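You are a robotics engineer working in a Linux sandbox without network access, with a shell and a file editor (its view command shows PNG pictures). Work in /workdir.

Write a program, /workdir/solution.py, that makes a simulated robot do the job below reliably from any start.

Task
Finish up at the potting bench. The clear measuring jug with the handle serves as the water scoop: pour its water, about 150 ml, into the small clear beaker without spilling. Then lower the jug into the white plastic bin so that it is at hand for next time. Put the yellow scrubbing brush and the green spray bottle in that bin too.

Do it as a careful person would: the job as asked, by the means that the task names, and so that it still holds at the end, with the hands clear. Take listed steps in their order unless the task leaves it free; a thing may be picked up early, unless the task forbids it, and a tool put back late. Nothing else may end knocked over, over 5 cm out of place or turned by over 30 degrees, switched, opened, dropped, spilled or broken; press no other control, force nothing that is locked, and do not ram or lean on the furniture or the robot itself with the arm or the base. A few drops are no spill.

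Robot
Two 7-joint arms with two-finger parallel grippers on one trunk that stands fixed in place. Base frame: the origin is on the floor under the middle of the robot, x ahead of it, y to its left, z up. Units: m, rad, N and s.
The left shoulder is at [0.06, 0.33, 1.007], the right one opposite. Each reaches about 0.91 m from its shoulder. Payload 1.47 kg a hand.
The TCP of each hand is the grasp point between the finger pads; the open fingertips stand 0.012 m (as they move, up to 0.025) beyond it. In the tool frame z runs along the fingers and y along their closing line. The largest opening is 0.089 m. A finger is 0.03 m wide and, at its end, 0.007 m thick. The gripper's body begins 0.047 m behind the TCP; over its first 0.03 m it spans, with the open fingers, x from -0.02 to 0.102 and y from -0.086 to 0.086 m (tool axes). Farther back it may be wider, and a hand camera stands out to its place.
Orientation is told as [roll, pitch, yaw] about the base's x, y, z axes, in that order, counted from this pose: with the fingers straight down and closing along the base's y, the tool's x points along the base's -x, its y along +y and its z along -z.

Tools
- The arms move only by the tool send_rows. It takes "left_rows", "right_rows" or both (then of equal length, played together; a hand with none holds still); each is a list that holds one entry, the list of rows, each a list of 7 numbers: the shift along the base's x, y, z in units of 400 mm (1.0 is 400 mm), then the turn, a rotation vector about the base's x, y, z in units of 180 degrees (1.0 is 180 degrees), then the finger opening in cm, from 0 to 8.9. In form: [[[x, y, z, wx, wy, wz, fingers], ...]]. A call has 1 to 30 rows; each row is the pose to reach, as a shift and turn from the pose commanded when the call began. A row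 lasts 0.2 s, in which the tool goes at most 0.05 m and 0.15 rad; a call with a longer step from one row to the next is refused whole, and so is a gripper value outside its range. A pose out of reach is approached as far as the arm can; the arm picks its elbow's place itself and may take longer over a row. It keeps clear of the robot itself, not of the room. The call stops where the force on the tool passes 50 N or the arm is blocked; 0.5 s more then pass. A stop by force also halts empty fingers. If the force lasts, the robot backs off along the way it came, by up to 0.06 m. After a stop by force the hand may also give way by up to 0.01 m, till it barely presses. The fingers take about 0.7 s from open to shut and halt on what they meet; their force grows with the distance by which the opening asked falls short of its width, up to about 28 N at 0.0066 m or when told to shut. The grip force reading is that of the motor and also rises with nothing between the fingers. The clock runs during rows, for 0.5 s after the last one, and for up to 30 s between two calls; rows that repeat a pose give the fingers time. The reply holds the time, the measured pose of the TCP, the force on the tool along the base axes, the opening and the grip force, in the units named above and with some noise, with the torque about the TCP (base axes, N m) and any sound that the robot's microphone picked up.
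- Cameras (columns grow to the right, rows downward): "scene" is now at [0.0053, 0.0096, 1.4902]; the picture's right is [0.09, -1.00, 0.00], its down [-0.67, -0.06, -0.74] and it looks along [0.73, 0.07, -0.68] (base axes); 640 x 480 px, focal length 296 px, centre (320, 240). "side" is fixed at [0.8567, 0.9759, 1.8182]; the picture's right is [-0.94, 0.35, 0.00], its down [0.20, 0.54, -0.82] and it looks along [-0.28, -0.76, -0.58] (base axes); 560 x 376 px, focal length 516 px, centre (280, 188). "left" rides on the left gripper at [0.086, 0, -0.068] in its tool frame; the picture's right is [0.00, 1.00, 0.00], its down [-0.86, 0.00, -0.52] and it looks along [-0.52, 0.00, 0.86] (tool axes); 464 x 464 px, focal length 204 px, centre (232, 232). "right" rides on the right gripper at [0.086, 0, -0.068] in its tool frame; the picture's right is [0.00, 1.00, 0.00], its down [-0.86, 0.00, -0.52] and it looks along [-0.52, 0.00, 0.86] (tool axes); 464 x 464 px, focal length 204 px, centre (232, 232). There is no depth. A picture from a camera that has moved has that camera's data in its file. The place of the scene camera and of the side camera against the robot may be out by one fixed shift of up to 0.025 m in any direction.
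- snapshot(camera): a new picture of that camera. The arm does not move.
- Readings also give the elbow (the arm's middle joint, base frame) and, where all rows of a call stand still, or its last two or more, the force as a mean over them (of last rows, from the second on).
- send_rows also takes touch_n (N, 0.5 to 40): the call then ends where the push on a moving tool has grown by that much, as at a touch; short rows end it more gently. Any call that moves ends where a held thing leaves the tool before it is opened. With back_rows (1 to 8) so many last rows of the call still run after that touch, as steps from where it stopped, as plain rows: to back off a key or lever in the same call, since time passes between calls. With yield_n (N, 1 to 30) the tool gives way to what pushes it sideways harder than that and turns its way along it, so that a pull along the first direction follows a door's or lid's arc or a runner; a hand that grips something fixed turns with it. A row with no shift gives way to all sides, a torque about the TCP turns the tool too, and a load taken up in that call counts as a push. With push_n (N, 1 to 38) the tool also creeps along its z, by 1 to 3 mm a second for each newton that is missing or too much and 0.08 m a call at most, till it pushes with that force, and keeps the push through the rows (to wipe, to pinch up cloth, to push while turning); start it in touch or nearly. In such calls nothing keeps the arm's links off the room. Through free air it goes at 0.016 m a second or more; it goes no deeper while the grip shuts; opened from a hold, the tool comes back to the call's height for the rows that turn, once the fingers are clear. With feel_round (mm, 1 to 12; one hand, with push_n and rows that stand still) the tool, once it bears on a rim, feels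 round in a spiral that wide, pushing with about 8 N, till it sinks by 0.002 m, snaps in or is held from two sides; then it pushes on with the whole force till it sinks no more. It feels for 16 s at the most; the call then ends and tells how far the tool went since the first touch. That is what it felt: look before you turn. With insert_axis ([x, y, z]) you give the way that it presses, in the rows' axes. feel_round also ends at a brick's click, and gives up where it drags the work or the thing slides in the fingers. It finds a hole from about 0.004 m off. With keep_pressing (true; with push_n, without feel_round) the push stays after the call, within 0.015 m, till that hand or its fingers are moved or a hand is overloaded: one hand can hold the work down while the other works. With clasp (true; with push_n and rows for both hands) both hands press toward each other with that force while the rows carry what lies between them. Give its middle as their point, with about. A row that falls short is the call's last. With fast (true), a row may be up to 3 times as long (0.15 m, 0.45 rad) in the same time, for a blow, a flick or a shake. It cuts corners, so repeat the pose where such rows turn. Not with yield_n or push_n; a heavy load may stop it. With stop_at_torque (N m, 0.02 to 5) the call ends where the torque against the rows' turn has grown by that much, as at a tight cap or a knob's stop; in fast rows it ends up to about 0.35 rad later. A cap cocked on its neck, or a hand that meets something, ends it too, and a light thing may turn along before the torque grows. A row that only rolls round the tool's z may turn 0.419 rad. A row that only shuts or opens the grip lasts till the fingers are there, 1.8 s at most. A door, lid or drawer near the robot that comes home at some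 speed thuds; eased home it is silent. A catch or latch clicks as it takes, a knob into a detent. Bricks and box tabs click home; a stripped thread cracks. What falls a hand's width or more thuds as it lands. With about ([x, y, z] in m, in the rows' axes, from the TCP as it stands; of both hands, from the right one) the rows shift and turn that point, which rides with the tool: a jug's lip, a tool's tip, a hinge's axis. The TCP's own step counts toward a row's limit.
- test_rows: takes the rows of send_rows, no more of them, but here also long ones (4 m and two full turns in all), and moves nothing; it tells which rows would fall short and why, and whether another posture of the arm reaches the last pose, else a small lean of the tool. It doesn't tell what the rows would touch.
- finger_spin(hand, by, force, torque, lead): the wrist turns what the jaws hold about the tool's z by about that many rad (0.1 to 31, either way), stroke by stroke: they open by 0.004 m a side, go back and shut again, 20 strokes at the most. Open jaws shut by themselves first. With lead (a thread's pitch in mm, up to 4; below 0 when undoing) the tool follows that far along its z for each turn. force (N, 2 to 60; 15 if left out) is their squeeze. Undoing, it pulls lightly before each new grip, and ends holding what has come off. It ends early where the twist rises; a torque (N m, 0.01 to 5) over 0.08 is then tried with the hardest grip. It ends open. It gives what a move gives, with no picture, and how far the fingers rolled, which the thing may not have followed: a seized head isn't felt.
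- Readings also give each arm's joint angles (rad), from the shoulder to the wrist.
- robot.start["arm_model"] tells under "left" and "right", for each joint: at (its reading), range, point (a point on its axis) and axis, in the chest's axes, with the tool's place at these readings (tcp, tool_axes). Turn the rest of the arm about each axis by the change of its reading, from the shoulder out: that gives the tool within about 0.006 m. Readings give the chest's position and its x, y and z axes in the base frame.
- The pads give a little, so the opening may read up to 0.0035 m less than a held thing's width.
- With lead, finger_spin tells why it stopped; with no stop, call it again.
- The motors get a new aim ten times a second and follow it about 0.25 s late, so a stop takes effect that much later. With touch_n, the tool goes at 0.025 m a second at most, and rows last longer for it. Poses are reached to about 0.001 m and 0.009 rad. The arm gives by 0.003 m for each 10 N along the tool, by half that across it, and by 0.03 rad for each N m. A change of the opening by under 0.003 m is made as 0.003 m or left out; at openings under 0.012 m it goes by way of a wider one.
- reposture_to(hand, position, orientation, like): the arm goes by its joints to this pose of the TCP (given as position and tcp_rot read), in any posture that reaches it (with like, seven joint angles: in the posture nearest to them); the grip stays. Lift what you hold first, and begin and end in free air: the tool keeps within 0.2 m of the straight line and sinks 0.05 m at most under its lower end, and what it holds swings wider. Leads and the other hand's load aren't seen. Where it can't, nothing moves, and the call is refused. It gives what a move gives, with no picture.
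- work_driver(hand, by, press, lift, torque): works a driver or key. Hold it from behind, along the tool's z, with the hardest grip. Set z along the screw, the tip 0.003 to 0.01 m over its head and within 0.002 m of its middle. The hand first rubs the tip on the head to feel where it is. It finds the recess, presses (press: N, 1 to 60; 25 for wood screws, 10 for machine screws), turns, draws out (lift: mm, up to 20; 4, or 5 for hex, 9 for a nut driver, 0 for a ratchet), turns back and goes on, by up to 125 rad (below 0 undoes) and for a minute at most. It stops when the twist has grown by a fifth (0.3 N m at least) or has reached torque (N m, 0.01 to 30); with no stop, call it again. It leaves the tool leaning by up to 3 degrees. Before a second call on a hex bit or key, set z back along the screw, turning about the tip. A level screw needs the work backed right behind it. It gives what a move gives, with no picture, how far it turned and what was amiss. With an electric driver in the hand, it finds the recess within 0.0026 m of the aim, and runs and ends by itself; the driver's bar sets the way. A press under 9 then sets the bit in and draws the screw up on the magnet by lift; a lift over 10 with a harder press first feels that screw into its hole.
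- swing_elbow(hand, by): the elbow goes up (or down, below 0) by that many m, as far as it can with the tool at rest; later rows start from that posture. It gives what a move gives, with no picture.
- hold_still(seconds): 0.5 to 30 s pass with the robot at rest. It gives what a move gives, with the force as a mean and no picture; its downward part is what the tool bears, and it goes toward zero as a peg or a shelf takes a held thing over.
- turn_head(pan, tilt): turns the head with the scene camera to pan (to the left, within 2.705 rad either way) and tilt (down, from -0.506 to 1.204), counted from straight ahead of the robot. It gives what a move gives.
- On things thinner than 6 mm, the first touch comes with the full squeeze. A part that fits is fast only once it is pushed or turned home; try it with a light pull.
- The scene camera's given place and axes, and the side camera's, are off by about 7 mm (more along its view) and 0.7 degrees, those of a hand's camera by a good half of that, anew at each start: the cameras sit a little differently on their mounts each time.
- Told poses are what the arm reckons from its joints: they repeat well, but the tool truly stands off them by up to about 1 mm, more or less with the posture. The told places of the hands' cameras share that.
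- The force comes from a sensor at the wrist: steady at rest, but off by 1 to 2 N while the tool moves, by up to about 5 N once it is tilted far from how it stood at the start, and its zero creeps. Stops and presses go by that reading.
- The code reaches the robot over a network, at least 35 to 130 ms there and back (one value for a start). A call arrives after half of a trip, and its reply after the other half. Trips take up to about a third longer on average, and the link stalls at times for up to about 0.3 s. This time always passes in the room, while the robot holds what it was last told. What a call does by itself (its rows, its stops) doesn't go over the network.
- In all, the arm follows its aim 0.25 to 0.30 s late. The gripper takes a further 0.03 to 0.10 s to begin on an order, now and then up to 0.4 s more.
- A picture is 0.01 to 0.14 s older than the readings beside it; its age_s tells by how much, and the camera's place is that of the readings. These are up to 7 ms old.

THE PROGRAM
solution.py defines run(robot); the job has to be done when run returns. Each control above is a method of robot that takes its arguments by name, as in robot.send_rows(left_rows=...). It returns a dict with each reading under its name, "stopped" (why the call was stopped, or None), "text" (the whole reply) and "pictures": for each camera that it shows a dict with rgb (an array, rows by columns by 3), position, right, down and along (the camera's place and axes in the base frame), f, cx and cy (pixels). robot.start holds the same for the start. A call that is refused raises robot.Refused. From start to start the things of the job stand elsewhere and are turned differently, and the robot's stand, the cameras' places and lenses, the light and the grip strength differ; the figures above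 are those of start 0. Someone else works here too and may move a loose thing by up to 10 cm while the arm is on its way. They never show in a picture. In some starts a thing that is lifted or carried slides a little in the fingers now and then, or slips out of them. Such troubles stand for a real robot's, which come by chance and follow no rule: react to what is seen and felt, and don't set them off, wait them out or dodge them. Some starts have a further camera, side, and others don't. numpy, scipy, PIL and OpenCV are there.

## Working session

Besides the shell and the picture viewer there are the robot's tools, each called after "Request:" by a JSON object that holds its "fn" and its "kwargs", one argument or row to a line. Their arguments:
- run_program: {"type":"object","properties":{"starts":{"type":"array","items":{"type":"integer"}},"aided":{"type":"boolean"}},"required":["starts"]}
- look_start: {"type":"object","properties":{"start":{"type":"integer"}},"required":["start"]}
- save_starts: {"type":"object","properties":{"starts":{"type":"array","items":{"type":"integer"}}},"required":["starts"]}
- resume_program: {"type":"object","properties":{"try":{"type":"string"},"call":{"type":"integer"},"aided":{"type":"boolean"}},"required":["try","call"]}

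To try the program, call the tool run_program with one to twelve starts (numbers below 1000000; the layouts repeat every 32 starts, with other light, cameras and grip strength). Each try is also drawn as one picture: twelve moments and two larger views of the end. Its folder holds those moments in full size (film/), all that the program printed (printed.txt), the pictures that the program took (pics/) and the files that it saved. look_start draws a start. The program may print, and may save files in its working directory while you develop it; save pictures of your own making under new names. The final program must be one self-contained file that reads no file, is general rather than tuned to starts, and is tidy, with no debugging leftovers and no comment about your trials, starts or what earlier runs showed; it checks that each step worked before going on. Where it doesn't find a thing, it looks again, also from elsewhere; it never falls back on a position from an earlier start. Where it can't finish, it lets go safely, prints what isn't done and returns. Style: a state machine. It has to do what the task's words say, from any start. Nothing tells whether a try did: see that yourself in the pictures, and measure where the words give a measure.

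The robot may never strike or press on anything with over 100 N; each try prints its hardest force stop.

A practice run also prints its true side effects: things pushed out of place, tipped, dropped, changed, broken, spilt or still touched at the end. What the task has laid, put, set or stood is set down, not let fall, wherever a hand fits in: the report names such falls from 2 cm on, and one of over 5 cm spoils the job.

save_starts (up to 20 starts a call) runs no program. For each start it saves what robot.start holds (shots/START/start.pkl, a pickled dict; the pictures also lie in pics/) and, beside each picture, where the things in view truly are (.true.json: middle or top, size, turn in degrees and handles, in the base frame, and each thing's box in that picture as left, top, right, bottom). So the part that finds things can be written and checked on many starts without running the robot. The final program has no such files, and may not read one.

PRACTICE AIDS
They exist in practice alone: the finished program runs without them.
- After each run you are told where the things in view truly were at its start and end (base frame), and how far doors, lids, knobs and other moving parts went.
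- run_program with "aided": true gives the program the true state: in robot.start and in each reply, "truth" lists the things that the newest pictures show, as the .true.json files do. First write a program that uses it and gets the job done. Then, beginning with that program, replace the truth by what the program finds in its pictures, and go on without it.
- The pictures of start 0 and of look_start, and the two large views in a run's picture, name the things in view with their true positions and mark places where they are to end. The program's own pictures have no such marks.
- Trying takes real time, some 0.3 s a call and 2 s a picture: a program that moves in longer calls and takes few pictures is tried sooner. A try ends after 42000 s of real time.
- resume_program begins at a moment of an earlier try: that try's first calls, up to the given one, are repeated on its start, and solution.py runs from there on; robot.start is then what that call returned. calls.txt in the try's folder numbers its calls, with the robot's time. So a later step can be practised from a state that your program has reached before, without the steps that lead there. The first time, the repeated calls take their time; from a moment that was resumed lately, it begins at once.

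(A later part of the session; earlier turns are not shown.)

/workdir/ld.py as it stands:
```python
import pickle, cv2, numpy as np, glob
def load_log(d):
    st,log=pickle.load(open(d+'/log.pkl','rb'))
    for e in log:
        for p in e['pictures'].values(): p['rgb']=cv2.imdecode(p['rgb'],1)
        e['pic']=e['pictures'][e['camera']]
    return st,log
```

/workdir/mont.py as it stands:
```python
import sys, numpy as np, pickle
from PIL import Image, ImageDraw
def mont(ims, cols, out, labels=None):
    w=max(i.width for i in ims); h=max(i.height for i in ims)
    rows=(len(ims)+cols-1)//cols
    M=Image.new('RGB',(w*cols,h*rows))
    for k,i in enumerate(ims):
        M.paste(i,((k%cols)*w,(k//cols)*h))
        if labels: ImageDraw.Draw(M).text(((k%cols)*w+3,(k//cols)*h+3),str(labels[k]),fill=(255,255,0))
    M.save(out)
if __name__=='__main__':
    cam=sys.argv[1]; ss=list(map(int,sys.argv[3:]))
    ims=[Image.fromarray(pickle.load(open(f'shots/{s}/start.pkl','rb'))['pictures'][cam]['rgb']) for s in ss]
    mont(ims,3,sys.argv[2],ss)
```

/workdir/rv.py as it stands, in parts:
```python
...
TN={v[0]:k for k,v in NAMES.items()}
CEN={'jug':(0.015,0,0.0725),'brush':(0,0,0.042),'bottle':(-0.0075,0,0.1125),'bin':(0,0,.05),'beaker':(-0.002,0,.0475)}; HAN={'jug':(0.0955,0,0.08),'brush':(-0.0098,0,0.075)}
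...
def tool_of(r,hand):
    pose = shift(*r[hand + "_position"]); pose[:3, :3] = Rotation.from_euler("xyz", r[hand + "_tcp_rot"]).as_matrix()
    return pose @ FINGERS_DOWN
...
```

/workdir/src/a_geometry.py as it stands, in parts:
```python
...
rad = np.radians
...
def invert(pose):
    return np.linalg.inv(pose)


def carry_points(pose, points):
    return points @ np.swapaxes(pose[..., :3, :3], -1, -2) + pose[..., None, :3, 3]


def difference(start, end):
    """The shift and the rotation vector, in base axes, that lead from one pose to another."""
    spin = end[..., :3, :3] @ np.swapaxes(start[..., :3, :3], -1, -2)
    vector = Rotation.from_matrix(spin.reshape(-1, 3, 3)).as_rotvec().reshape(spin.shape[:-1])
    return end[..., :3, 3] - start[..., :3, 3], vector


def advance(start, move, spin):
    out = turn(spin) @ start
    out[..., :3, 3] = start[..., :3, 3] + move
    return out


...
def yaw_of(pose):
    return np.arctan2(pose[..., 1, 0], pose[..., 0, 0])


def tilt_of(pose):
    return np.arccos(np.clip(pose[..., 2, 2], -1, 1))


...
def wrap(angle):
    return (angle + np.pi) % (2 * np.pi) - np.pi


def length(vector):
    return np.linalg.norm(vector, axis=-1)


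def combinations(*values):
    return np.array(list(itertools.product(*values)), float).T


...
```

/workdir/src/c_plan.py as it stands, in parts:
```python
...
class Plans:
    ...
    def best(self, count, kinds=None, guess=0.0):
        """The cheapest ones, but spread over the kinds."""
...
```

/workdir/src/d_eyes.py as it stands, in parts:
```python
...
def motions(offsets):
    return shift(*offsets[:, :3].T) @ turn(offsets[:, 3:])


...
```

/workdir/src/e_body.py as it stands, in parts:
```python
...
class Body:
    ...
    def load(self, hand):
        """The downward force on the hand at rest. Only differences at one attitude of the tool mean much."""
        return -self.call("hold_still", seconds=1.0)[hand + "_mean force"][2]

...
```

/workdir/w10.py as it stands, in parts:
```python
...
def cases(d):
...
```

```bash
cd /workdir && export OMP_NUM_THREADS=1 && cat > mk_caught.py <<'EOF'
"""Collects the hand views of the bottle held by its collar, from recorded runs with truth -> v/collar/RUN.pkl"""
from rv import *
import os
os.makedirs('v/collar',exist_ok=True)
def truth_hold(t,tool,grip):
    """The true pose: of those that match the told figures, the one with the collar between the fingers."""
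    corners=np.array(CEN['bottle'])+combinations(*[(-a/2,a/2) for a in t['size']]).T; best=None
    for p,r in ((0,0),(-.25,.25),(-.25,-.25),(.25,.25),(.25,-.25)):
        G=tool@motions(np.array([[0,0,0,0,p,r]]))[0]@invert(grip)
        def res(x):
            P=advance(G,x[:3],x[3:]); z=carry_points(P,corners)[:,2]; L=invert(tool)@P; s=-L[0,3]/L[0,2]; c=L[:3,3]+s*L[:3,2]
            r=[*(carry_points(P,np.array([CEN['bottle']]))[0]-t['centre'])/0.0005,(np.degrees(tilt_of(P))-t.get('tilt',0))/0.4,np.degrees(wrap(yaw_of(P)-rad(t['yaw'])))/0.6,c[1]/0.001,(c[2]-0.01)/0.004]
            if 'foot_top_z' in t: r+=[(z.min()-t['foot_top_z'][0])/0.0005,(z.max()-t['foot_top_z'][1])/0.0005]
            return np.array(r)
        s=least_squares(res,np.zeros(6),x_scale=[.001]*3+[.01]*3)
        if best is None or s.cost<best[0]: best=(s.cost,advance(G,s.x[:3],s.x[3:]))
    return best[1],best[0]
for d in sorted(glob.glob('runs/0[1-9]?_*')):
    out=f'v/collar/{d[5:]}.pkl'
    if os.path.exists(out) or not os.path.exists(d+'/fits.pkl'): continue
    st,log=pickle.load(open(d+'/log.pkl','rb')); cases=[]
    for e in log:
        er=e['errand']
        if not er or er['hold'] is None or e['camera']!=er['hand'] or er['name']!='bottle' or 'check_hold' not in e['tags']: continue
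        g=er['grip']
        if not (0.14<g[2,3]<0.16 and abs(g[2,2])>0.15 and -g[2,2]<0.45 and length(g[:2,3])<0.0105): continue
        t=[t for t in e['truth'] or [] if t['name']==TN['bottle']]
        if not t: continue
        tool=tool_of(e['readings'],er['hand']); P,cost=truth_hold(t[0],tool,g)
        cases.append(dict(run=d[5:],call=e['call'],grip=g,seen=er['seen'],true=P,cost=cost,tags=e['tags'],world=e['world'],cam=e['cams'][er['hand']],tool=tool,width=e['readings'][er['hand']+'_width'],pic=e['pictures'][e['camera']]))
    pickle.dump(cases,open(out,'wb')); del st,log
n=0
for f in sorted(glob.glob('v/collar/*.pkl')):
    for c in pickle.load(open(f,'rb')):
        n+=1; g=c['grip']; m,s=difference(np.eye(4),invert(c['tool'])@c['true']@g)
        if length(m)>0.004 or length(s)>rad(4): print(c['run'],c['call'],'around',round(np.degrees(np.arctan2(-g[1,2],-g[0,2]))),'lean',round(np.degrees(np.arccos(-g[2,2]))),'w',round(1000*c['width']),np.round(1000*m),np.round(np.degrees(s)),f"cost {c['cost']:.1f}",[t for t in c['tags'] if t in('take','bring','draw_in','recover')])
print(n)
EOF
timeout 580 python3 mk_caught.py
```

```text
015_start2 103 around -25 lean 78 w 32 [-2. -0. -4.] [-0.  0. -0.] cost 1.0 ['take']
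015_start2 108 around -25 lean 78 w 32 [-5.  0. -3.] [ 1.  0. -0.] cost 0.9 ['bring']
015_start3 104 around -85 lean 78 w 32 [-2. -2. -6.] [-5. -0.  1.] cost 2.1 ['take']
015_start3 107 around -85 lean 78 w 32 [-1. -1. -6.] [-5. -0.  1.] cost 1.7 ['take']
015_start3 109 around -85 lean 78 w 32 [-2. -2. -5.] [-5. -0.  1.] cost 1.8 ['bring']
015_start31 107 around -85 lean 78 w 32 [-2. -1. -3.] [-2.  0.  1.] cost 1.2 ['take']
015_start31 109 around -85 lean 78 w 32 [-2. -2. -4.] [-2.  0.  0.] cost 1.9 ['bring']
015_start5 149 around 45 lean 78 w 32 [-1.  1. -4.] [-0. -0.  0.] cost 1.2 ['take']
015_start5 152 around 45 lean 78 w 33 [-13.  -1.  -5.] [ 1. -8.  3.] cost 1.4 ['take']
015_start5 178 around 25 lean 78 w 32 [-0.  0. -4.] [0. 0. 0.] cost 1.0 ['take']
015_start5 183 around 25 lean 78 w 32 [-4.  0. -3.] [-2. -1.  0.] cost 1.1 ['bring']
015_start8 120 around 85 lean 78 w 32 [-2.  2. -5.] [ 5. -0. -1.] cost 1.8 ['take']
015_start8 123 around 85 lean 78 w 32 [-2.  1. -4.] [ 5. -0. -1.] cost 1.1 ['take']
015_start8 126 around 85 lean 78 w 32 [-2.  3. -4.] [ 5. -0. -1.] cost 3.3 ['bring']
015_start9 103 around -25 lean 78 w 32 [-1. -1. -4.] [-1. -0. -0.] cost 1.1 ['take']
015_start9 106 around -25 lean 78 w 32 [-1. -0. -4.] [-0. -0. -0.] cost 1.0 ['take']
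015_start9 108 around -25 lean 78 w 32 [-2. -0. -5.] [-1.  0. -1.] cost 1.1 ['bring']
016_start12 108 around -25 lean 78 w 32 [-1. -0. -4.] [-0. -0.  0.] cost 1.0 ['take']
016_start12 111 around -25 lean 78 w 32 [-1. -0. -4.] [-1. -0. -0.] cost 1.0 ['bring']
016_start14 104 around 45 lean 78 w 32 [-1.  1. -4.] [ 1. -0. -0.] cost 1.2 ['take']
016_start14 107 around 45 lean 78 w 32 [-1.  1. -5.] [ 1. -0. -0.] cost 1.5 ['take']
016_start14 109 around 45 lean 78 w 32 [-1.  1. -4.] [ 1. -0. -0.] cost 1.0 ['bring']
016_start15 153 around -85 lean 78 w 32 [-2. -1. -6.] [-5.  0.  1.] cost 1.7 ['take']
016_start15 156 around -85 lean 78 w 32 [-2. -1. -5.] [-5. -1.  1.] cost 1.1 ['take']
016_start15 158 around -85 lean 78 w 32 [-2. -0. -5.] [-5. -1.  1.] cost 1.2 ['bring']
016_start18 102 around 65 lean 78 w 32 [-1.  1. -4.] [ 2.  0. -0.] cost 0.9 ['take']
016_start20 106 around 85 lean 78 w 32 [-1.  1. -4.] [ 4. -0. -1.] cost 1.2 ['take']
016_start20 109 around 85 lean 78 w 32 [-1.  2. -5.] [ 4. -0. -1.] cost 1.5 ['take']
016_start20 111 around 85 lean 78 w 32 [-1.  2. -4.] [ 4.  0. -1.] cost 1.7 ['bring']
016_start21 217 around -25 lean 78 w 32 [-0. -0. -4.] [-1.  0.  0.] cost 0.9 ['take']
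016_start4 103 around 85 lean 78 w 32 [-1.  3. -5.] [ 4.  0. -1.] cost 3.9 ['take']
016_start4 106 around 85 lean 78 w 32 [-1.  2. -5.] [ 4.  0. -1.] cost 3.1 ['take']
016_start4 108 around 85 lean 78 w 32 [-1.  3. -5.] [ 4.  0. -2.] cost 4.7 ['bring']
017_start0 152 around -65 lean 66 w 32 [-4. -1. -1.] [-0. -1.  1.] cost 0.7 ['take']
017_start16 149 around -100 lean 78 w 32 [-2. -2. -2.] [-8. -0.  2.] cost 0.6 ['take']
017_start16 152 around -100 lean 78 w 32 [-1. -1. -2.] [-7. -0.  2.] cost 0.6 ['take']
017_start16 154 around -100 lean 78 w 32 [-1. -1. -2.] [-7. -0.  2.] cost 0.5 ['draw_in']
017_start16 161 around -100 lean 78 w 58 [-31. -12.  -5.] [-7. -1. 11.] cost 30.6 ['recover']
017_start16 165 around -100 lean 78 w 58 [-32. -13.  -6.] [-8. -1. 12.] cost 26.5 ['bring']
017_start16 171 around -100 lean 78 w 58 [-32. -12.  -6.] [-8. -0. 12.] cost 26.0 ['recover']
017_start16 175 around -100 lean 78 w 58 [-31. -12.  -6.] [-7. -1. 12.] cost 27.3 ['bring']
017_start22 173 around 65 lean 78 w 32 [-1.  0. -4.] [ 1.  0. -0.] cost 1.0 ['take']
017_start22 176 around 65 lean 78 w 32 [-1.  1. -5.] [ 1.  0. -0.] cost 1.2 ['take']
017_start22 178 around 65 lean 78 w 32 [-0.  1. -4.] [ 1.  0. -0.] cost 1.0 ['draw_in']
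017_start23 149 around -85 lean 78 w 32 [-2. -2. -3.] [-5. -0.  1.] cost 1.1 ['take']
017_start23 152 around -85 lean 78 w 32 [-2. -2. -3.] [-5. -0.  1.] cost 1.2 ['take']
017_start23 154 around -85 lean 78 w 32 [-2. -2. -3.] [-5.  0.  1.] cost 1.0 ['draw_in']
017_start23 161 around -85 lean 78 w 58 [-31.  -7.  -3.] [13.  0.  8.] cost 14.9 ['recover']
017_start23 165 around -85 lean 78 w 58 [-31.  -7.  -3.] [13. -0.  8.] cost 16.3 ['bring']
017_start24 119 around 25 lean 78 w 32 [-1.  0. -5.] [ 0.  0. -0.] cost 1.4 ['take']
017_start24 122 around 25 lean 78 w 32 [-1.  1. -4.] [ 0.  0. -0.] cost 1.3 ['take']
017_start24 124 around 25 lean 78 w 32 [-1.  0. -5.] [ 0.  0. -0.] cost 1.3 ['draw_in']
017_start24 155 around -25 lean 78 w 32 [-1.  0. -4.] [-0.  0. -0.] cost 1.0 ['take']
017_start24 157 around -25 lean 78 w 32 [-1.  1. -5.] [-0.  0. -0.] cost 1.3 ['draw_in']
017_start24 159 around -25 lean 78 w 32 [-1.  0. -4.] [-1. -0. -1.] cost 0.7 ['bring']
017_start25 164 around -85 lean 78 w 32 [-1. -1. -5.] [-3. -0.  1.] cost 1.1 ['take']
017_start25 167 around -85 lean 78 w 32 [-1. -1. -5.] [-3.  0.  1.] cost 1.7 ['take']
017_start25 169 around -85 lean 78 w 32 [-1. -1. -5.] [-3.  0.  1.] cost 1.8 ['draw_in']
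017_start25 176 around -85 lean 78 w 58 [-31. -10.  -8.] [8. 0. 9.] cost 24.9 ['recover']
017_start25 180 around -85 lean 78 w 58 [-31.  -9.  -8.] [ 8.  1. 10.] cost 21.7 ['bring']
017_start26 264 around -65 lean 78 w 32 [-1. -0. -6.] [-3. -1.  1.] cost 2.2 ['take']
017_start26 267 around -65 lean 78 w 32 [-1. -1. -6.] [-3. -1.  1.] cost 1.3 ['take']
017_start26 269 around -65 lean 78 w 32 [-1.  0. -6.] [-3. -1.  1.] cost 1.4 ['draw_in']
017_start26 276 around -65 lean 78 w 59 [-38. -12.  12.] [30.  7. 11.] cost 14.8 ['recover']
017_start26 280 around -65 lean 78 w 59 [-37. -12.  11.] [30.  6. 11.] cost 22.4 ['bring']
017_start26 286 around -65 lean 78 w 59 [-38. -12.  11.] [30.  7. 11.] cost 23.4 ['recover']
017_start26 290 around -65 lean 78 w 59 [-38. -12.  11.] [30.  7. 11.] cost 21.3 ['bring']
017_start26 296 around -65 lean 78 w 57 [-37. -13.  12.] [26.  7. 12.] cost 21.5 ['recover']
017_start26 300 around -65 lean 78 w 57 [-37. -13.  12.] [26.  7. 12.] cost 23.7 ['bring']
017_start27 204 around -45 lean 78 w 32 [-1.  0. -4.] [-1.  0.  0.] cost 1.0 ['take']
017_start29 164 around -25 lean 78 w 32 [-1. -0. -4.] [ 0. -0.  0.] cost 1.1 ['take']
017_start29 167 around -25 lean 78 w 32 [-14.  -0. -12.] [ -1. -16.  -0.] cost 4.1 ['take']
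017_start31 188 around -100 lean 78 w 32 [-1. -3. -2.] [-11.  -0.   2.] cost 1.9 ['take']
017_start31 191 around -100 lean 78 w 34 [-17.  -0.  -2.] [-7. -6. -6.] cost 1.9 ['take']
017_start7 188 around 25 lean 78 w 32 [-1.  1. -4.] [0. 0. 0.] cost 1.1 ['take']
017_start7 200 around 25 lean 78 w 33 [-16.   2.  -4.] [ 12. -27.   4.] cost 1.7 ['recover']
017_start7 204 around 25 lean 78 w 33 [-17.   2.  -4.] [ 13. -26.   3.] cost 0.9 ['bring']
017_start7 210 around 25 lean 78 w 33 [-16.   2.  -4.] [ 13. -26.   2.] cost 0.1 ['recover']
017_start7 214 around 25 lean 78 w 33 [-17.   2.  -3.] [ 13. -27.   2.] cost 0.4 ['bring']
017_start7 218 around 25 lean 78 w 33 [-16.   2.  -3.] [ 12. -27.   2.] cost 0.1 ['bring']
017_start7 225 around 25 lean 78 w 33 [-16.   2.  -4.] [ 12. -26.   2.] cost 0.1 ['recover']
017_start7 229 around 25 lean 78 w 33 [-16.   2.  -3.] [ 13. -26.   2.] cost 0.6 ['bring']
017_start7 235 around 25 lean 78 w 33 [-16.   2.  -3.] [ 13. -26.   2.] cost 0.2 ['recover']
017_start7 239 around 25 lean 78 w 33 [-16.   2.  -4.] [ 13. -27.   1.] cost 0.4 ['bring']
017_start7 245 around 25 lean 78 w 33 [-15.   2.  -3.] [ 13. -27.   1.] cost 0.5 ['recover']
017_start7 249 around 25 lean 78 w 33 [-16.   2.  -3.] [ 14. -27.   2.] cost 0.3 ['bring']
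017_start7 255 around 25 lean 78 w 33 [-16.   2.  -4.] [ 13. -27.   1.] cost 0.4 ['recover']
017_start7 259 around 25 lean 78 w 33 [-16.   3.  -3.] [ 13. -27.   1.] cost 1.1 ['bring']
017_start7 265 around 25 lean 78 w 33 [-15.   3.  -3.] [ 13. -27.   1.] cost 1.3 ['recover']
017_start7 269 around 25 lean 78 w 33 [-16.   2.  -3.] [ 13. -27.   0.] cost 0.5 ['bring']
017_start7 275 around 25 lean 78 w 33 [-16.   2.  -3.] [ 13. -27.   1.] cost 0.4 ['recover']
017_start7 279 around 25 lean 78 w 32 [-16.   2.  -3.] [ 13. -27.   1.] cost 0.6 ['bring']
017_start7 285 around 25 lean 78 w 32 [-15.   2.  -3.] [ 13. -27.   2.] cost 0.6 ['recover']
017_start7 289 around 25 lean 78 w 32 [-16.   2.  -3.] [ 14. -27.   1.] cost 0.4 ['bring']
017_start7 295 around 25 lean 78 w 32 [-16.   2.  -3.] [ 14. -27.   0.] cost 0.4 ['recover']
017_start7 299 around 25 lean 78 w 32 [-15.   3.  -3.] [ 14. -27.   1.] cost 0.9 ['bring']
017_start7 305 around 25 lean 78 w 32 [-16.   3.  -3.] [ 14. -27.   0.] cost 0.4 ['recover']
017_start7 309 around 25 lean 78 w 32 [-16.   3.  -3.] [ 14. -27.   1.] cost 0.6 ['bring']
017_start7 315 around 25 lean 78 w 32 [-16.   3.  -3.] [ 14. -27.   1.] cost 0.8 ['recover']
017_start7 319 around 25 lean 78 w 32 [-15.   2.  -3.] [ 14. -27.   0.] cost 0.4 ['bring']
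017_start7 325 around 25 lean 78 w 32 [-16.   3.  -4.] [ 14. -27.   1.] cost 0.5 ['recover']
017_start7 329 around 25 lean 78 w 32 [-15.   3.  -3.] [ 14. -27.  -0.] cost 0.4 ['bring']
017_start7 335 around 25 lean 78 w 32 [-16.   3.  -3.] [ 14. -27.   1.] cost 0.9 ['recover']
017_start7 339 around 25 lean 78 w 32 [-16.   2.  -3.] [ 14. -27.   0.] cost 0.4 ['bring']
017_start7 345 around 25 lean 78 w 32 [-16.   3.  -4.] [ 14. -26.   1.] cost 0.6 ['recover']
017_start7 349 around 25 lean 78 w 32 [-16.   2.  -4.] [ 14. -26.   0.] cost 0.3 ['bring']
017_start7 355 around 25 lean 78 w 32 [-16.   3.  -4.] [ 14. -26.   1.] cost 0.5 ['recover']
017_start7 359 around 25 lean 78 w 32 [-16.   3.  -4.] [ 14. -26.   1.] cost 0.5 ['bring']
017_start7 365 around 25 lean 78 w 32 [-16.   2.  -3.] [ 13. -26.  -0.] cost 0.4 ['recover']
017_start7 369 around 25 lean 78 w 32 [-16.   3.  -4.] [ 14. -26.   1.] cost 0.9 ['bring']
017_start7 375 around 25 lean 78 w 32 [-16.   2.  -2.] [ 14. -27.   0.] cost 0.5 ['recover']
017_start7 379 around 25 lean 78 w 32 [-16.   3.  -3.] [ 14. -27.  -0.] cost 0.4 ['bring']
017_start7 385 around 25 lean 78 w 32 [-15.   3.  -3.] [ 14. -26.   1.] cost 0.3 ['recover']
017_start7 389 around 25 lean 78 w 32 [-16.   2.  -3.] [ 14. -26.   0.] cost 0.4 ['bring']
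017_start7 395 around 25 lean 78 w 32 [-16.   3.  -4.] [ 14. -26.   1.] cost 0.2 ['recover']
017_start7 399 around 25 lean 78 w 32 [-16.   3.  -3.] [ 14. -26.   1.] cost 0.3 ['bring']
017_start7 405 around 25 lean 78 w 32 [-15.   2.  -4.] [ 14. -26.  -0.] cost 0.3 ['recover']
017_start7 409 around 25 lean 78 w 32 [-16.   3.  -2.] [ 14. -26.   1.] cost 0.6 ['bring']
017_start7 415 around 25 lean 78 w 32 [-15.   3.  -3.] [ 14. -26.   1.] cost 0.2 ['recover']
017_start7 419 around 25 lean 78 w 32 [-16.   3.  -3.] [ 14. -26.   1.] cost 0.6 ['bring']
017_start7 425 around 25 lean 78 w 32 [-15.   3.  -3.] [ 14. -26.  -0.] cost 0.4 ['recover']
017_start7 429 around 25 lean 78 w 32 [-15.   3.  -2.] [ 15. -26.  -0.] cost 0.4 ['bring']
017_start7 435 around 25 lean 78 w 32 [-16.   3.  -3.] [ 14. -26.   1.] cost 0.6 ['recover']
017_start7 439 around 25 lean 78 w 32 [-16.   3.  -3.] [ 15. -26.   0.] cost 0.7 ['bring']
017_start7 445 around 25 lean 78 w 32 [-15.   3.  -3.] [ 15. -26.   0.] cost 1.0 ['recover']
017_start7 449 around 25 lean 78 w 32 [-15.   2.  -3.] [ 15. -26.  -0.] cost 0.4 ['bring']
017_start7 455 around 25 lean 78 w 32 [-16.   3.  -2.] [ 15. -26.   1.] cost 0.4 ['recover']
017_start7 459 around 25 lean 78 w 32 [-16.   3.  -3.] [ 14. -26.  -0.] cost 0.4 ['bring']
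017_start7 465 around 25 lean 78 w 32 [-16.   3.  -3.] [ 14. -26.   1.] cost 0.3 ['recover']
017_start7 469 around 25 lean 78 w 32 [-16.   3.  -3.] [ 14. -26.   1.] cost 0.8 ['bring']
017_start7 475 around 25 lean 78 w 32 [-15.   2.  -3.] [ 14. -26.   0.] cost 0.4 ['recover']
017_start7 479 around 25 lean 78 w 32 [-16.   3.  -3.] [ 15. -26.   0.] cost 0.1 ['bring']
017_start7 485 around 25 lean 78 w 32 [-15.   3.  -3.] [ 15. -26.   0.] cost 0.1 ['recover']
017_start7 489 around 25 lean 78 w 32 [-16.   3.  -3.] [ 14. -25.   0.] cost 0.8 ['bring']
017_start7 495 around 25 lean 78 w 32 [-16.   3.  -3.] [ 15. -25.   1.] cost 0.1 ['recover']
017_start7 499 around 25 lean 78 w 32 [-15.   2.  -3.] [ 15. -26.   0.] cost 0.4 ['bring']
017_start7 505 around 25 lean 78 w 32 [-15.   2.  -3.] [ 14. -26.   1.] cost 0.1 ['recover']
017_start7 509 around 25 lean 78 w 32 [-15.   3.  -3.] [ 15. -25.   1.] cost 0.1 ['bring']
017_start7 515 around 25 lean 78 w 32 [-15.   2.  -3.] [ 15. -26.   1.] cost 0.1 ['recover']
017_start7 519 around 25 lean 78 w 32 [-15.   3.  -2.] [ 15. -26.   0.] cost 0.9 ['bring']
017_start7 525 around 25 lean 78 w 32 [-16.   2.  -3.] [ 15. -25.   1.] cost 0.0 ['recover']
017_start7 529 around 25 lean 78 w 32 [-15.   3.  -3.] [ 15. -25.   0.] cost 0.2 ['bring']
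017_start7 535 around 25 lean 78 w 32 [-15.   3.  -2.] [ 15. -25.   1.] cost 0.1 ['recover']
017_start7 539 around 25 lean 78 w 32 [-16.   3.  -3.] [ 15. -25.   1.] cost 0.1 ['bring']
017_start7 545 around 25 lean 78 w 32 [-15.   3.  -3.] [ 15. -25.   0.] cost 0.3 ['recover']
017_start7 549 around 25 lean 78 w 32 [-15.   3.  -3.] [ 15. -25.   1.] cost 1.6 ['bring']
017_start7 555 around 25 lean 78 w 32 [-15.   3.  -3.] [ 15. -25.   1.] cost 1.8 ['recover']
017_start7 559 around 25 lean 78 w 32 [-16.   3.  -3.] [ 15. -25.   0.] cost 0.2 ['bring']
017_start7 565 around 25 lean 78 w 32 [-15.   3.  -3.] [ 16. -25.   0.] cost 0.1 ['recover']
017_start7 569 around 25 lean 78 w 32 [-16.   3.  -3.] [ 16. -25.   0.] cost 0.1 ['bring']
017_start7 575 around 25 lean 78 w 32 [-16.   3.  -3.] [ 15. -25.   0.] cost 0.2 ['recover']
017_start7 579 around 25 lean 78 w 32 [-15.   3.  -2.] [ 15. -25.   0.] cost 0.4 ['bring']
017_start7 585 around 25 lean 78 w 32 [-15.   3.  -2.] [ 16. -25.  -0.] cost 0.2 ['recover']
017_start7 589 around 25 lean 78 w 32 [-15.   3.  -2.] [ 15. -25.   0.] cost 0.6 ['bring']
017_start7 595 around 25 lean 78 w 32 [-15.   3.  -3.] [ 15. -25.   0.] cost 0.5 ['recover']
017_start7 599 around 25 lean 78 w 32 [-16.   3.  -3.] [ 16. -25.  -0.] cost 0.2 ['bring']
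021_start25 48 around -45 lean 78 w 32 [-5. -0.  1.] [ 1.  0. -0.] cost 0.4 ['take']
021_start25 51 around -45 lean 78 w 32 [-5.  0.  1.] [ 1. -0.  1.] cost 1.1 ['take']
021_start25 53 around -45 lean 78 w 32 [-4.  0.  1.] [ 1. -0.  1.] cost 0.0 ['draw_in']
021_start25 55 around -45 lean 78 w 32 [-4.  0.  1.] [ 1. -1.  0.] cost 0.1 ['bring']
022_start1 132 around -25 lean 78 w 32 [-2.  0. -4.] [-1.  0.  0.] cost 1.1 ['take']
022_start1 135 around -25 lean 78 w 32 [-1.  0. -5.] [-1.  0.  0.] cost 1.3 ['take']
022_start1 137 around -25 lean 78 w 32 [-1.  0. -5.] [-1.  0.  0.] cost 1.4 ['draw_in']
022_start1 139 around -25 lean 78 w 32 [-11.   0.  -4.] [ 2. -5. -0.] cost 1.8 ['bring']
022_start1 143 around -25 lean 78 w 32 [-10.   0.  -6.] [ 2. -4. -1.] cost 2.1 ['bring']
022_start21 107 around -45 lean 78 w 32 [-0. -0. -4.] [-1. -0.  0.] cost 1.0 ['take']
022_start21 112 around -45 lean 78 w 32 [-3. -1. -3.] [-0.  0.  0.] cost 0.9 ['draw_in']
022_start21 114 around -45 lean 78 w 32 [-9.  0. -3.] [-0. -2. -1.] cost 1.2 ['bring']
022_start21 118 around -45 lean 78 w 32 [-10.  -0.  -3.] [-1. -3. -0.] cost 1.0 ['bring']
022_start26 126 around -65 lean 78 w 32 [-2. -1. -5.] [-2.  0.  0.] cost 1.6 ['take']
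022_start26 129 around -65 lean 78 w 32 [-2. -1. -5.] [-2.  0.  0.] cost 1.6 ['take']
022_start26 131 around -65 lean 78 w 32 [-2. -1. -4.] [-2.  0.  0.] cost 1.1 ['draw_in']
022_start26 133 around -65 lean 78 w 32 [-5. -1. -3.] [-2. -0.  1.] cost 1.1 ['bring']
022_start27 179 around 25 lean 78 w 32 [-2.  1. -5.] [-1. -0.  0.] cost 3.1 ['take']
022_start27 182 around 25 lean 78 w 32 [-2.  1. -6.] [-1.  0.  0.] cost 3.2 ['take']
022_start27 184 around 25 lean 78 w 32 [-2.  1. -6.] [-1.  0.  0.] cost 3.1 ['draw_in']
022_start27 186 around 25 lean 78 w 32 [-3.  1. -6.] [-0. -0. -0.] cost 2.8 ['bring']
022_start29 106 around -45 lean 78 w 32 [-1.  0. -4.] [-1.  0.  0.] cost 1.0 ['take']
022_start29 111 around -45 lean 78 w 32 [-1. -1. -4.] [-0. -0.  1.] cost 1.2 ['draw_in']
022_start31 112 around -100 lean 78 w 32 [-0. -2. -2.] [-7. -0.  1.] cost 1.2 ['take']
022_start31 115 around -100 lean 78 w 32 [-1. -2. -2.] [-7.  0.  1.] cost 1.3 ['take']
022_start31 117 around -100 lean 78 w 32 [ 0. -2. -2.] [-7. -0.  2.] cost 1.0 ['draw_in']
022_start31 119 around -100 lean 78 w 32 [-0. -2. -2.] [-6. -0.  1.] cost 0.9 ['bring']
022_start35 141 around -85 lean 78 w 32 [-1. -2. -3.] [-5. -0.  1.] cost 1.5 ['take']
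022_start35 144 around -85 lean 78 w 32 [-1. -2. -4.] [-5. -0.  1.] cost 1.3 ['take']
022_start35 146 around -85 lean 78 w 32 [-1. -2. -4.] [-5. -0.  1.] cost 2.0 ['draw_in']
022_start35 148 around -85 lean 78 w 32 [-1. -2. -3.] [-5. -1.  1.] cost 0.6 ['bring']
022_start40 106 around 85 lean 78 w 32 [-1.  1. -4.] [ 3.  0. -1.] cost 1.5 ['take']
022_start40 109 around 85 lean 78 w 32 [-1.  2. -4.] [ 3.  0. -1.] cost 1.8 ['take']
022_start40 111 around 85 lean 78 w 32 [-1.  2. -4.] [ 2.  0. -0.] cost 1.7 ['draw_in']
022_start40 114 around 85 lean 78 w 32 [-1.  1. -4.] [ 2.  0. -1.] cost 1.5 ['bring']
022_start5 130 around 45 lean 78 w 32 [-1.  0. -4.] [1. 0. 0.] cost 1.0 ['take']
022_start5 132 around 45 lean 78 w 32 [-1.  1. -4.] [1. 0. 0.] cost 1.3 ['draw_in']
022_start5 134 around 45 lean 78 w 32 [-1.  0. -4.] [ 0. -0. -0.] cost 1.1 ['bring']
023_start13 108 around -100 lean 66 w 34 [-3. -1. -3.] [-7. -0.  3.] cost 0.9 ['take']
023_start13 111 around -100 lean 66 w 32 [-5. -1. -2.] [-5. -1.  3.] cost 0.6 ['take']
023_start13 113 around -100 lean 66 w 32 [-4. -2. -2.] [-6. -1.  3.] cost 1.2 ['draw_in']
023_start13 115 around -100 lean 66 w 32 [-5. -2. -2.] [-6. -0.  3.] cost 1.1 ['bring']
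023_start15 146 around 65 lean 78 w 32 [-1.  0. -5.] [-0. -0. -0.] cost 1.4 ['take']
023_start15 148 around 65 lean 78 w 32 [-0.  1. -4.] [-0. -0. -0.] cost 1.6 ['draw_in']
023_start16 110 around -100 lean 66 w 37 [-1. -1. -1.] [-4. -0.  2.] cost 0.7 ['take']
023_start16 113 around -100 lean 66 w 32 [-4. -1.  2.] [-4. -3.  2.] cost 0.1 ['take']
023_start16 115 around -100 lean 66 w 32 [-3. -1.  3.] [-4. -4.  2.] cost 0.1 ['draw_in']
023_start16 117 around -100 lean 66 w 32 [-7. -2. -1.] [-3.  4.  2.] cost 2.9 ['bring']
023_start30 141 around 65 lean 78 w 32 [-1.  1. -4.] [ 1.  0. -0.] cost 1.2 ['take']
023_start30 144 around 65 lean 78 w 32 [-1.  1. -4.] [ 1.  0. -0.] cost 1.2 ['take']
023_start30 146 around 65 lean 78 w 32 [-1.  1. -4.] [ 1.  0. -0.] cost 1.6 ['draw_in']
023_start6 112 around 100 lean 78 w 32 [-1.  2. -3.] [ 9.  0. -2.] cost 1.2 ['take']
023_start6 115 around 100 lean 78 w 32 [-1.  2. -3.] [ 9.  0. -2.] cost 0.8 ['take']
023_start6 117 around 100 lean 78 w 32 [-0.  3. -4.] [ 9. -0. -2.] cost 1.5 ['draw_in']
023_start6 119 around 100 lean 78 w 32 [-0.  2. -4.] [ 8. -0. -2.] cost 0.9 ['bring']
023_start62 141 around 65 lean 78 w 32 [-2.  1. -6.] [ 0. -0. -0.] cost 1.8 ['take']
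023_start62 144 around 65 lean 78 w 32 [-1.  0. -6.] [ 0. -0. -0.] cost 1.6 ['take']
023_start62 146 around 65 lean 78 w 32 [-2.  1. -6.] [ 0. -0. -0.] cost 1.8 ['draw_in']
023_start62 148 around 65 lean 78 w 32 [-1.  0. -5.] [ 1. -0. -1.] cost 1.2 ['bring']
023_start68 106 around 85 lean 78 w 32 [-1.  2. -4.] [ 2.  0. -0.] cost 1.8 ['take']
023_start68 109 around 85 lean 78 w 34 [-15.  -2.  -5.] [-1. -7.  6.] cost 1.8 ['take']
023_start68 137 around 85 lean 78 w 32 [-1.  1. -5.] [ 2. -0. -0.] cost 1.7 ['take']
023_start68 140 around 85 lean 78 w 32 [-1.  1. -4.] [ 2.  0. -0.] cost 1.2 ['take']
023_start68 142 around 85 lean 78 w 32 [-1.  1. -4.] [ 2.  0. -0.] cost 1.3 ['draw_in']
023_start68 144 around 85 lean 78 w 32 [-16.  -1.   0.] [-14.  -6.   2.] cost 1.0 ['bring']
023_start68 148 around 85 lean 78 w 32 [-15.  -2.  -1.] [-14.  -5.   2.] cost 1.0 ['bring']
023_start70 116 around 100 lean 78 w 32 [-0.  2. -3.] [ 7.  0. -2.] cost 1.2 ['take']
023_start70 119 around 100 lean 78 w 32 [-1.  2. -3.] [ 7.  0. -1.] cost 1.1 ['take']
023_start70 121 around 100 lean 78 w 32 [-1.  2. -3.] [ 6.  0. -1.] cost 1.6 ['draw_in']
023_start70 123 around 100 lean 78 w 32 [-0.  2. -4.] [ 6. -0. -1.] cost 1.1 ['bring']
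023_start77 107 around -100 lean 66 w 34 [-2. -2. -2.] [-5. -1.  3.] cost 1.7 ['take']
023_start77 110 around -100 lean 66 w 34 [-1. -2.  1.] [-4. -3.  2.] cost 0.7 ['take']
023_start77 112 around -100 lean 66 w 34 [-1. -2.  1.] [-5. -4.  2.] cost 3.1 ['draw_in']
023_start77 114 around -100 lean 66 w 32 [-5. -1. -2.] [-4.  1.  3.] cost 0.5 ['bring']
023_start79 144 around 100 lean 78 w 33 [-1.  1. -4.] [ 4. -0. -1.] cost 1.3 ['take']
023_start79 147 around 100 lean 78 w 33 [-1.  1. -4.] [ 4. -0. -1.] cost 1.4 ['take']
023_start79 149 around 100 lean 78 w 33 [-1.  1. -4.] [ 4. -0. -1.] cost 1.3 ['draw_in']
023_start79 151 around 100 lean 78 w 32 [-4.  1. -4.] [ 1. -0. -0.] cost 1.3 ['bring']
025_start3201 108 around -25 lean 78 w 32 [-1.  0. -4.] [-0.  0.  0.] cost 1.1 ['take']
025_start3201 110 around -25 lean 78 w 32 [-1. -0. -4.] [-0.  0.  0.] cost 0.9 ['draw_in']
025_start3210 181 around -25 lean 78 w 32 [-13.  -0. -10.] [  0. -15.  -0.] cost 3.1 ['bring']
025_start3210 185 around -25 lean 78 w 32 [-13.   0. -11.] [  0. -15.   1.] cost 3.6 ['bring']
295
```

```bash
cd /workdir && ls && wc -l src/*.py && cat build.sh
```

```text
__pycache__
a1.py
a2.py
after.py
an.py
an1.py
an2.py
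base.py
bs.py
bs1.py
build.sh
c1.py
c2.py
c3.py
c4.py
c5.py
cl.py
col.py
contact.py
cov.py
dv.py
e1.py
e2.py
e3.py
e4.py
e5.py
e6.py
ed1.py
ed2.py
ed3.py
ed4.py
ed5.py
ed6.py
endw.py
ev_hold.py
ev_search.py
exp.json
fake.py
g1.py
g2.py
gc.py
h1.py
h2.py
h3.py
hold_cases.pkl
hv.py
k1.py
k2.py
k3.py
k4.py
k5.py
ld.py
lev.py
mk_bottle.py
mk_caught.py
mk_hold.py
mont.py
offline.py
old
op1.py
op2.py
op3.py
op4.py
p74.py
p74b.py
p74c.py
p74d.py
p_pour.py
patch1.py
pics
pl.py
plain.py
probe2.py
probe_head.py
probe_steps.py
q1.py
q2.py
q3.py
q4.py
q5.py
qj.py
rect.py
resume.txt
runs
rv.py
seq.py
shots
solution.py
src
start0
story.py
story2.py
su1.py
su2.py
sub.py
summ.py
t1.py
t2.py
t3.py
tj.py
trace.py
v
v3.py
w1.py
w10.py
w11.py
w12.py
w2.py
w3.py
w4.py
w5.py
w6.py
w7.py
w8.py
w9.py
watch.py
wet.py
wt.py
wt2.py
wt3.py
   316 src/a_geometry.py
   119 src/b_arm.py
   410 src/c_plan.py
   522 src/d_eyes.py
    36 src/d_eyes_aided.py
   104 src/e_body.py
   610 src/f_job.py
    18 src/z_drop.py
    29 src/z_pour.py
    16 src/z_probe.py
    37 src/z_record.py
    26 src/z_resume.py
    80 src/z_slide.py
  2323 total
#!/bin/bash
cd /workdir/src
case $1 in
 aided) cat a_geometry.py b_arm.py c_plan.py d_eyes_aided.py e_body.py f_job.py z_record.py > ../solution.py;;
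 record) cat a_geometry.py b_arm.py c_plan.py e_body.py d_eyes.py f_job.py z_record.py > ../solution.py;;
 resume) cat a_geometry.py b_arm.py c_plan.py e_body.py d_eyes.py f_job.py z_record.py z_resume.py > ../solution.py;;
 pour) cat a_geometry.py b_arm.py c_plan.py e_body.py d_eyes.py f_job.py z_pour.py > ../solution.py;;
 slide) cat a_geometry.py b_arm.py c_plan.py e_body.py d_eyes.py f_job.py z_slide.py > ../solution.py;;
 drop) cat a_geometry.py b_arm.py c_plan.py e_body.py d_eyes.py f_job.py z_record.py z_drop.py > ../solution.py;;
 *) cat a_geometry.py b_arm.py c_plan.py e_body.py d_eyes.py f_job.py > ../solution.py;;
esac
python3 -m py_compile ../solution.py && wc -l ../solution.py
```

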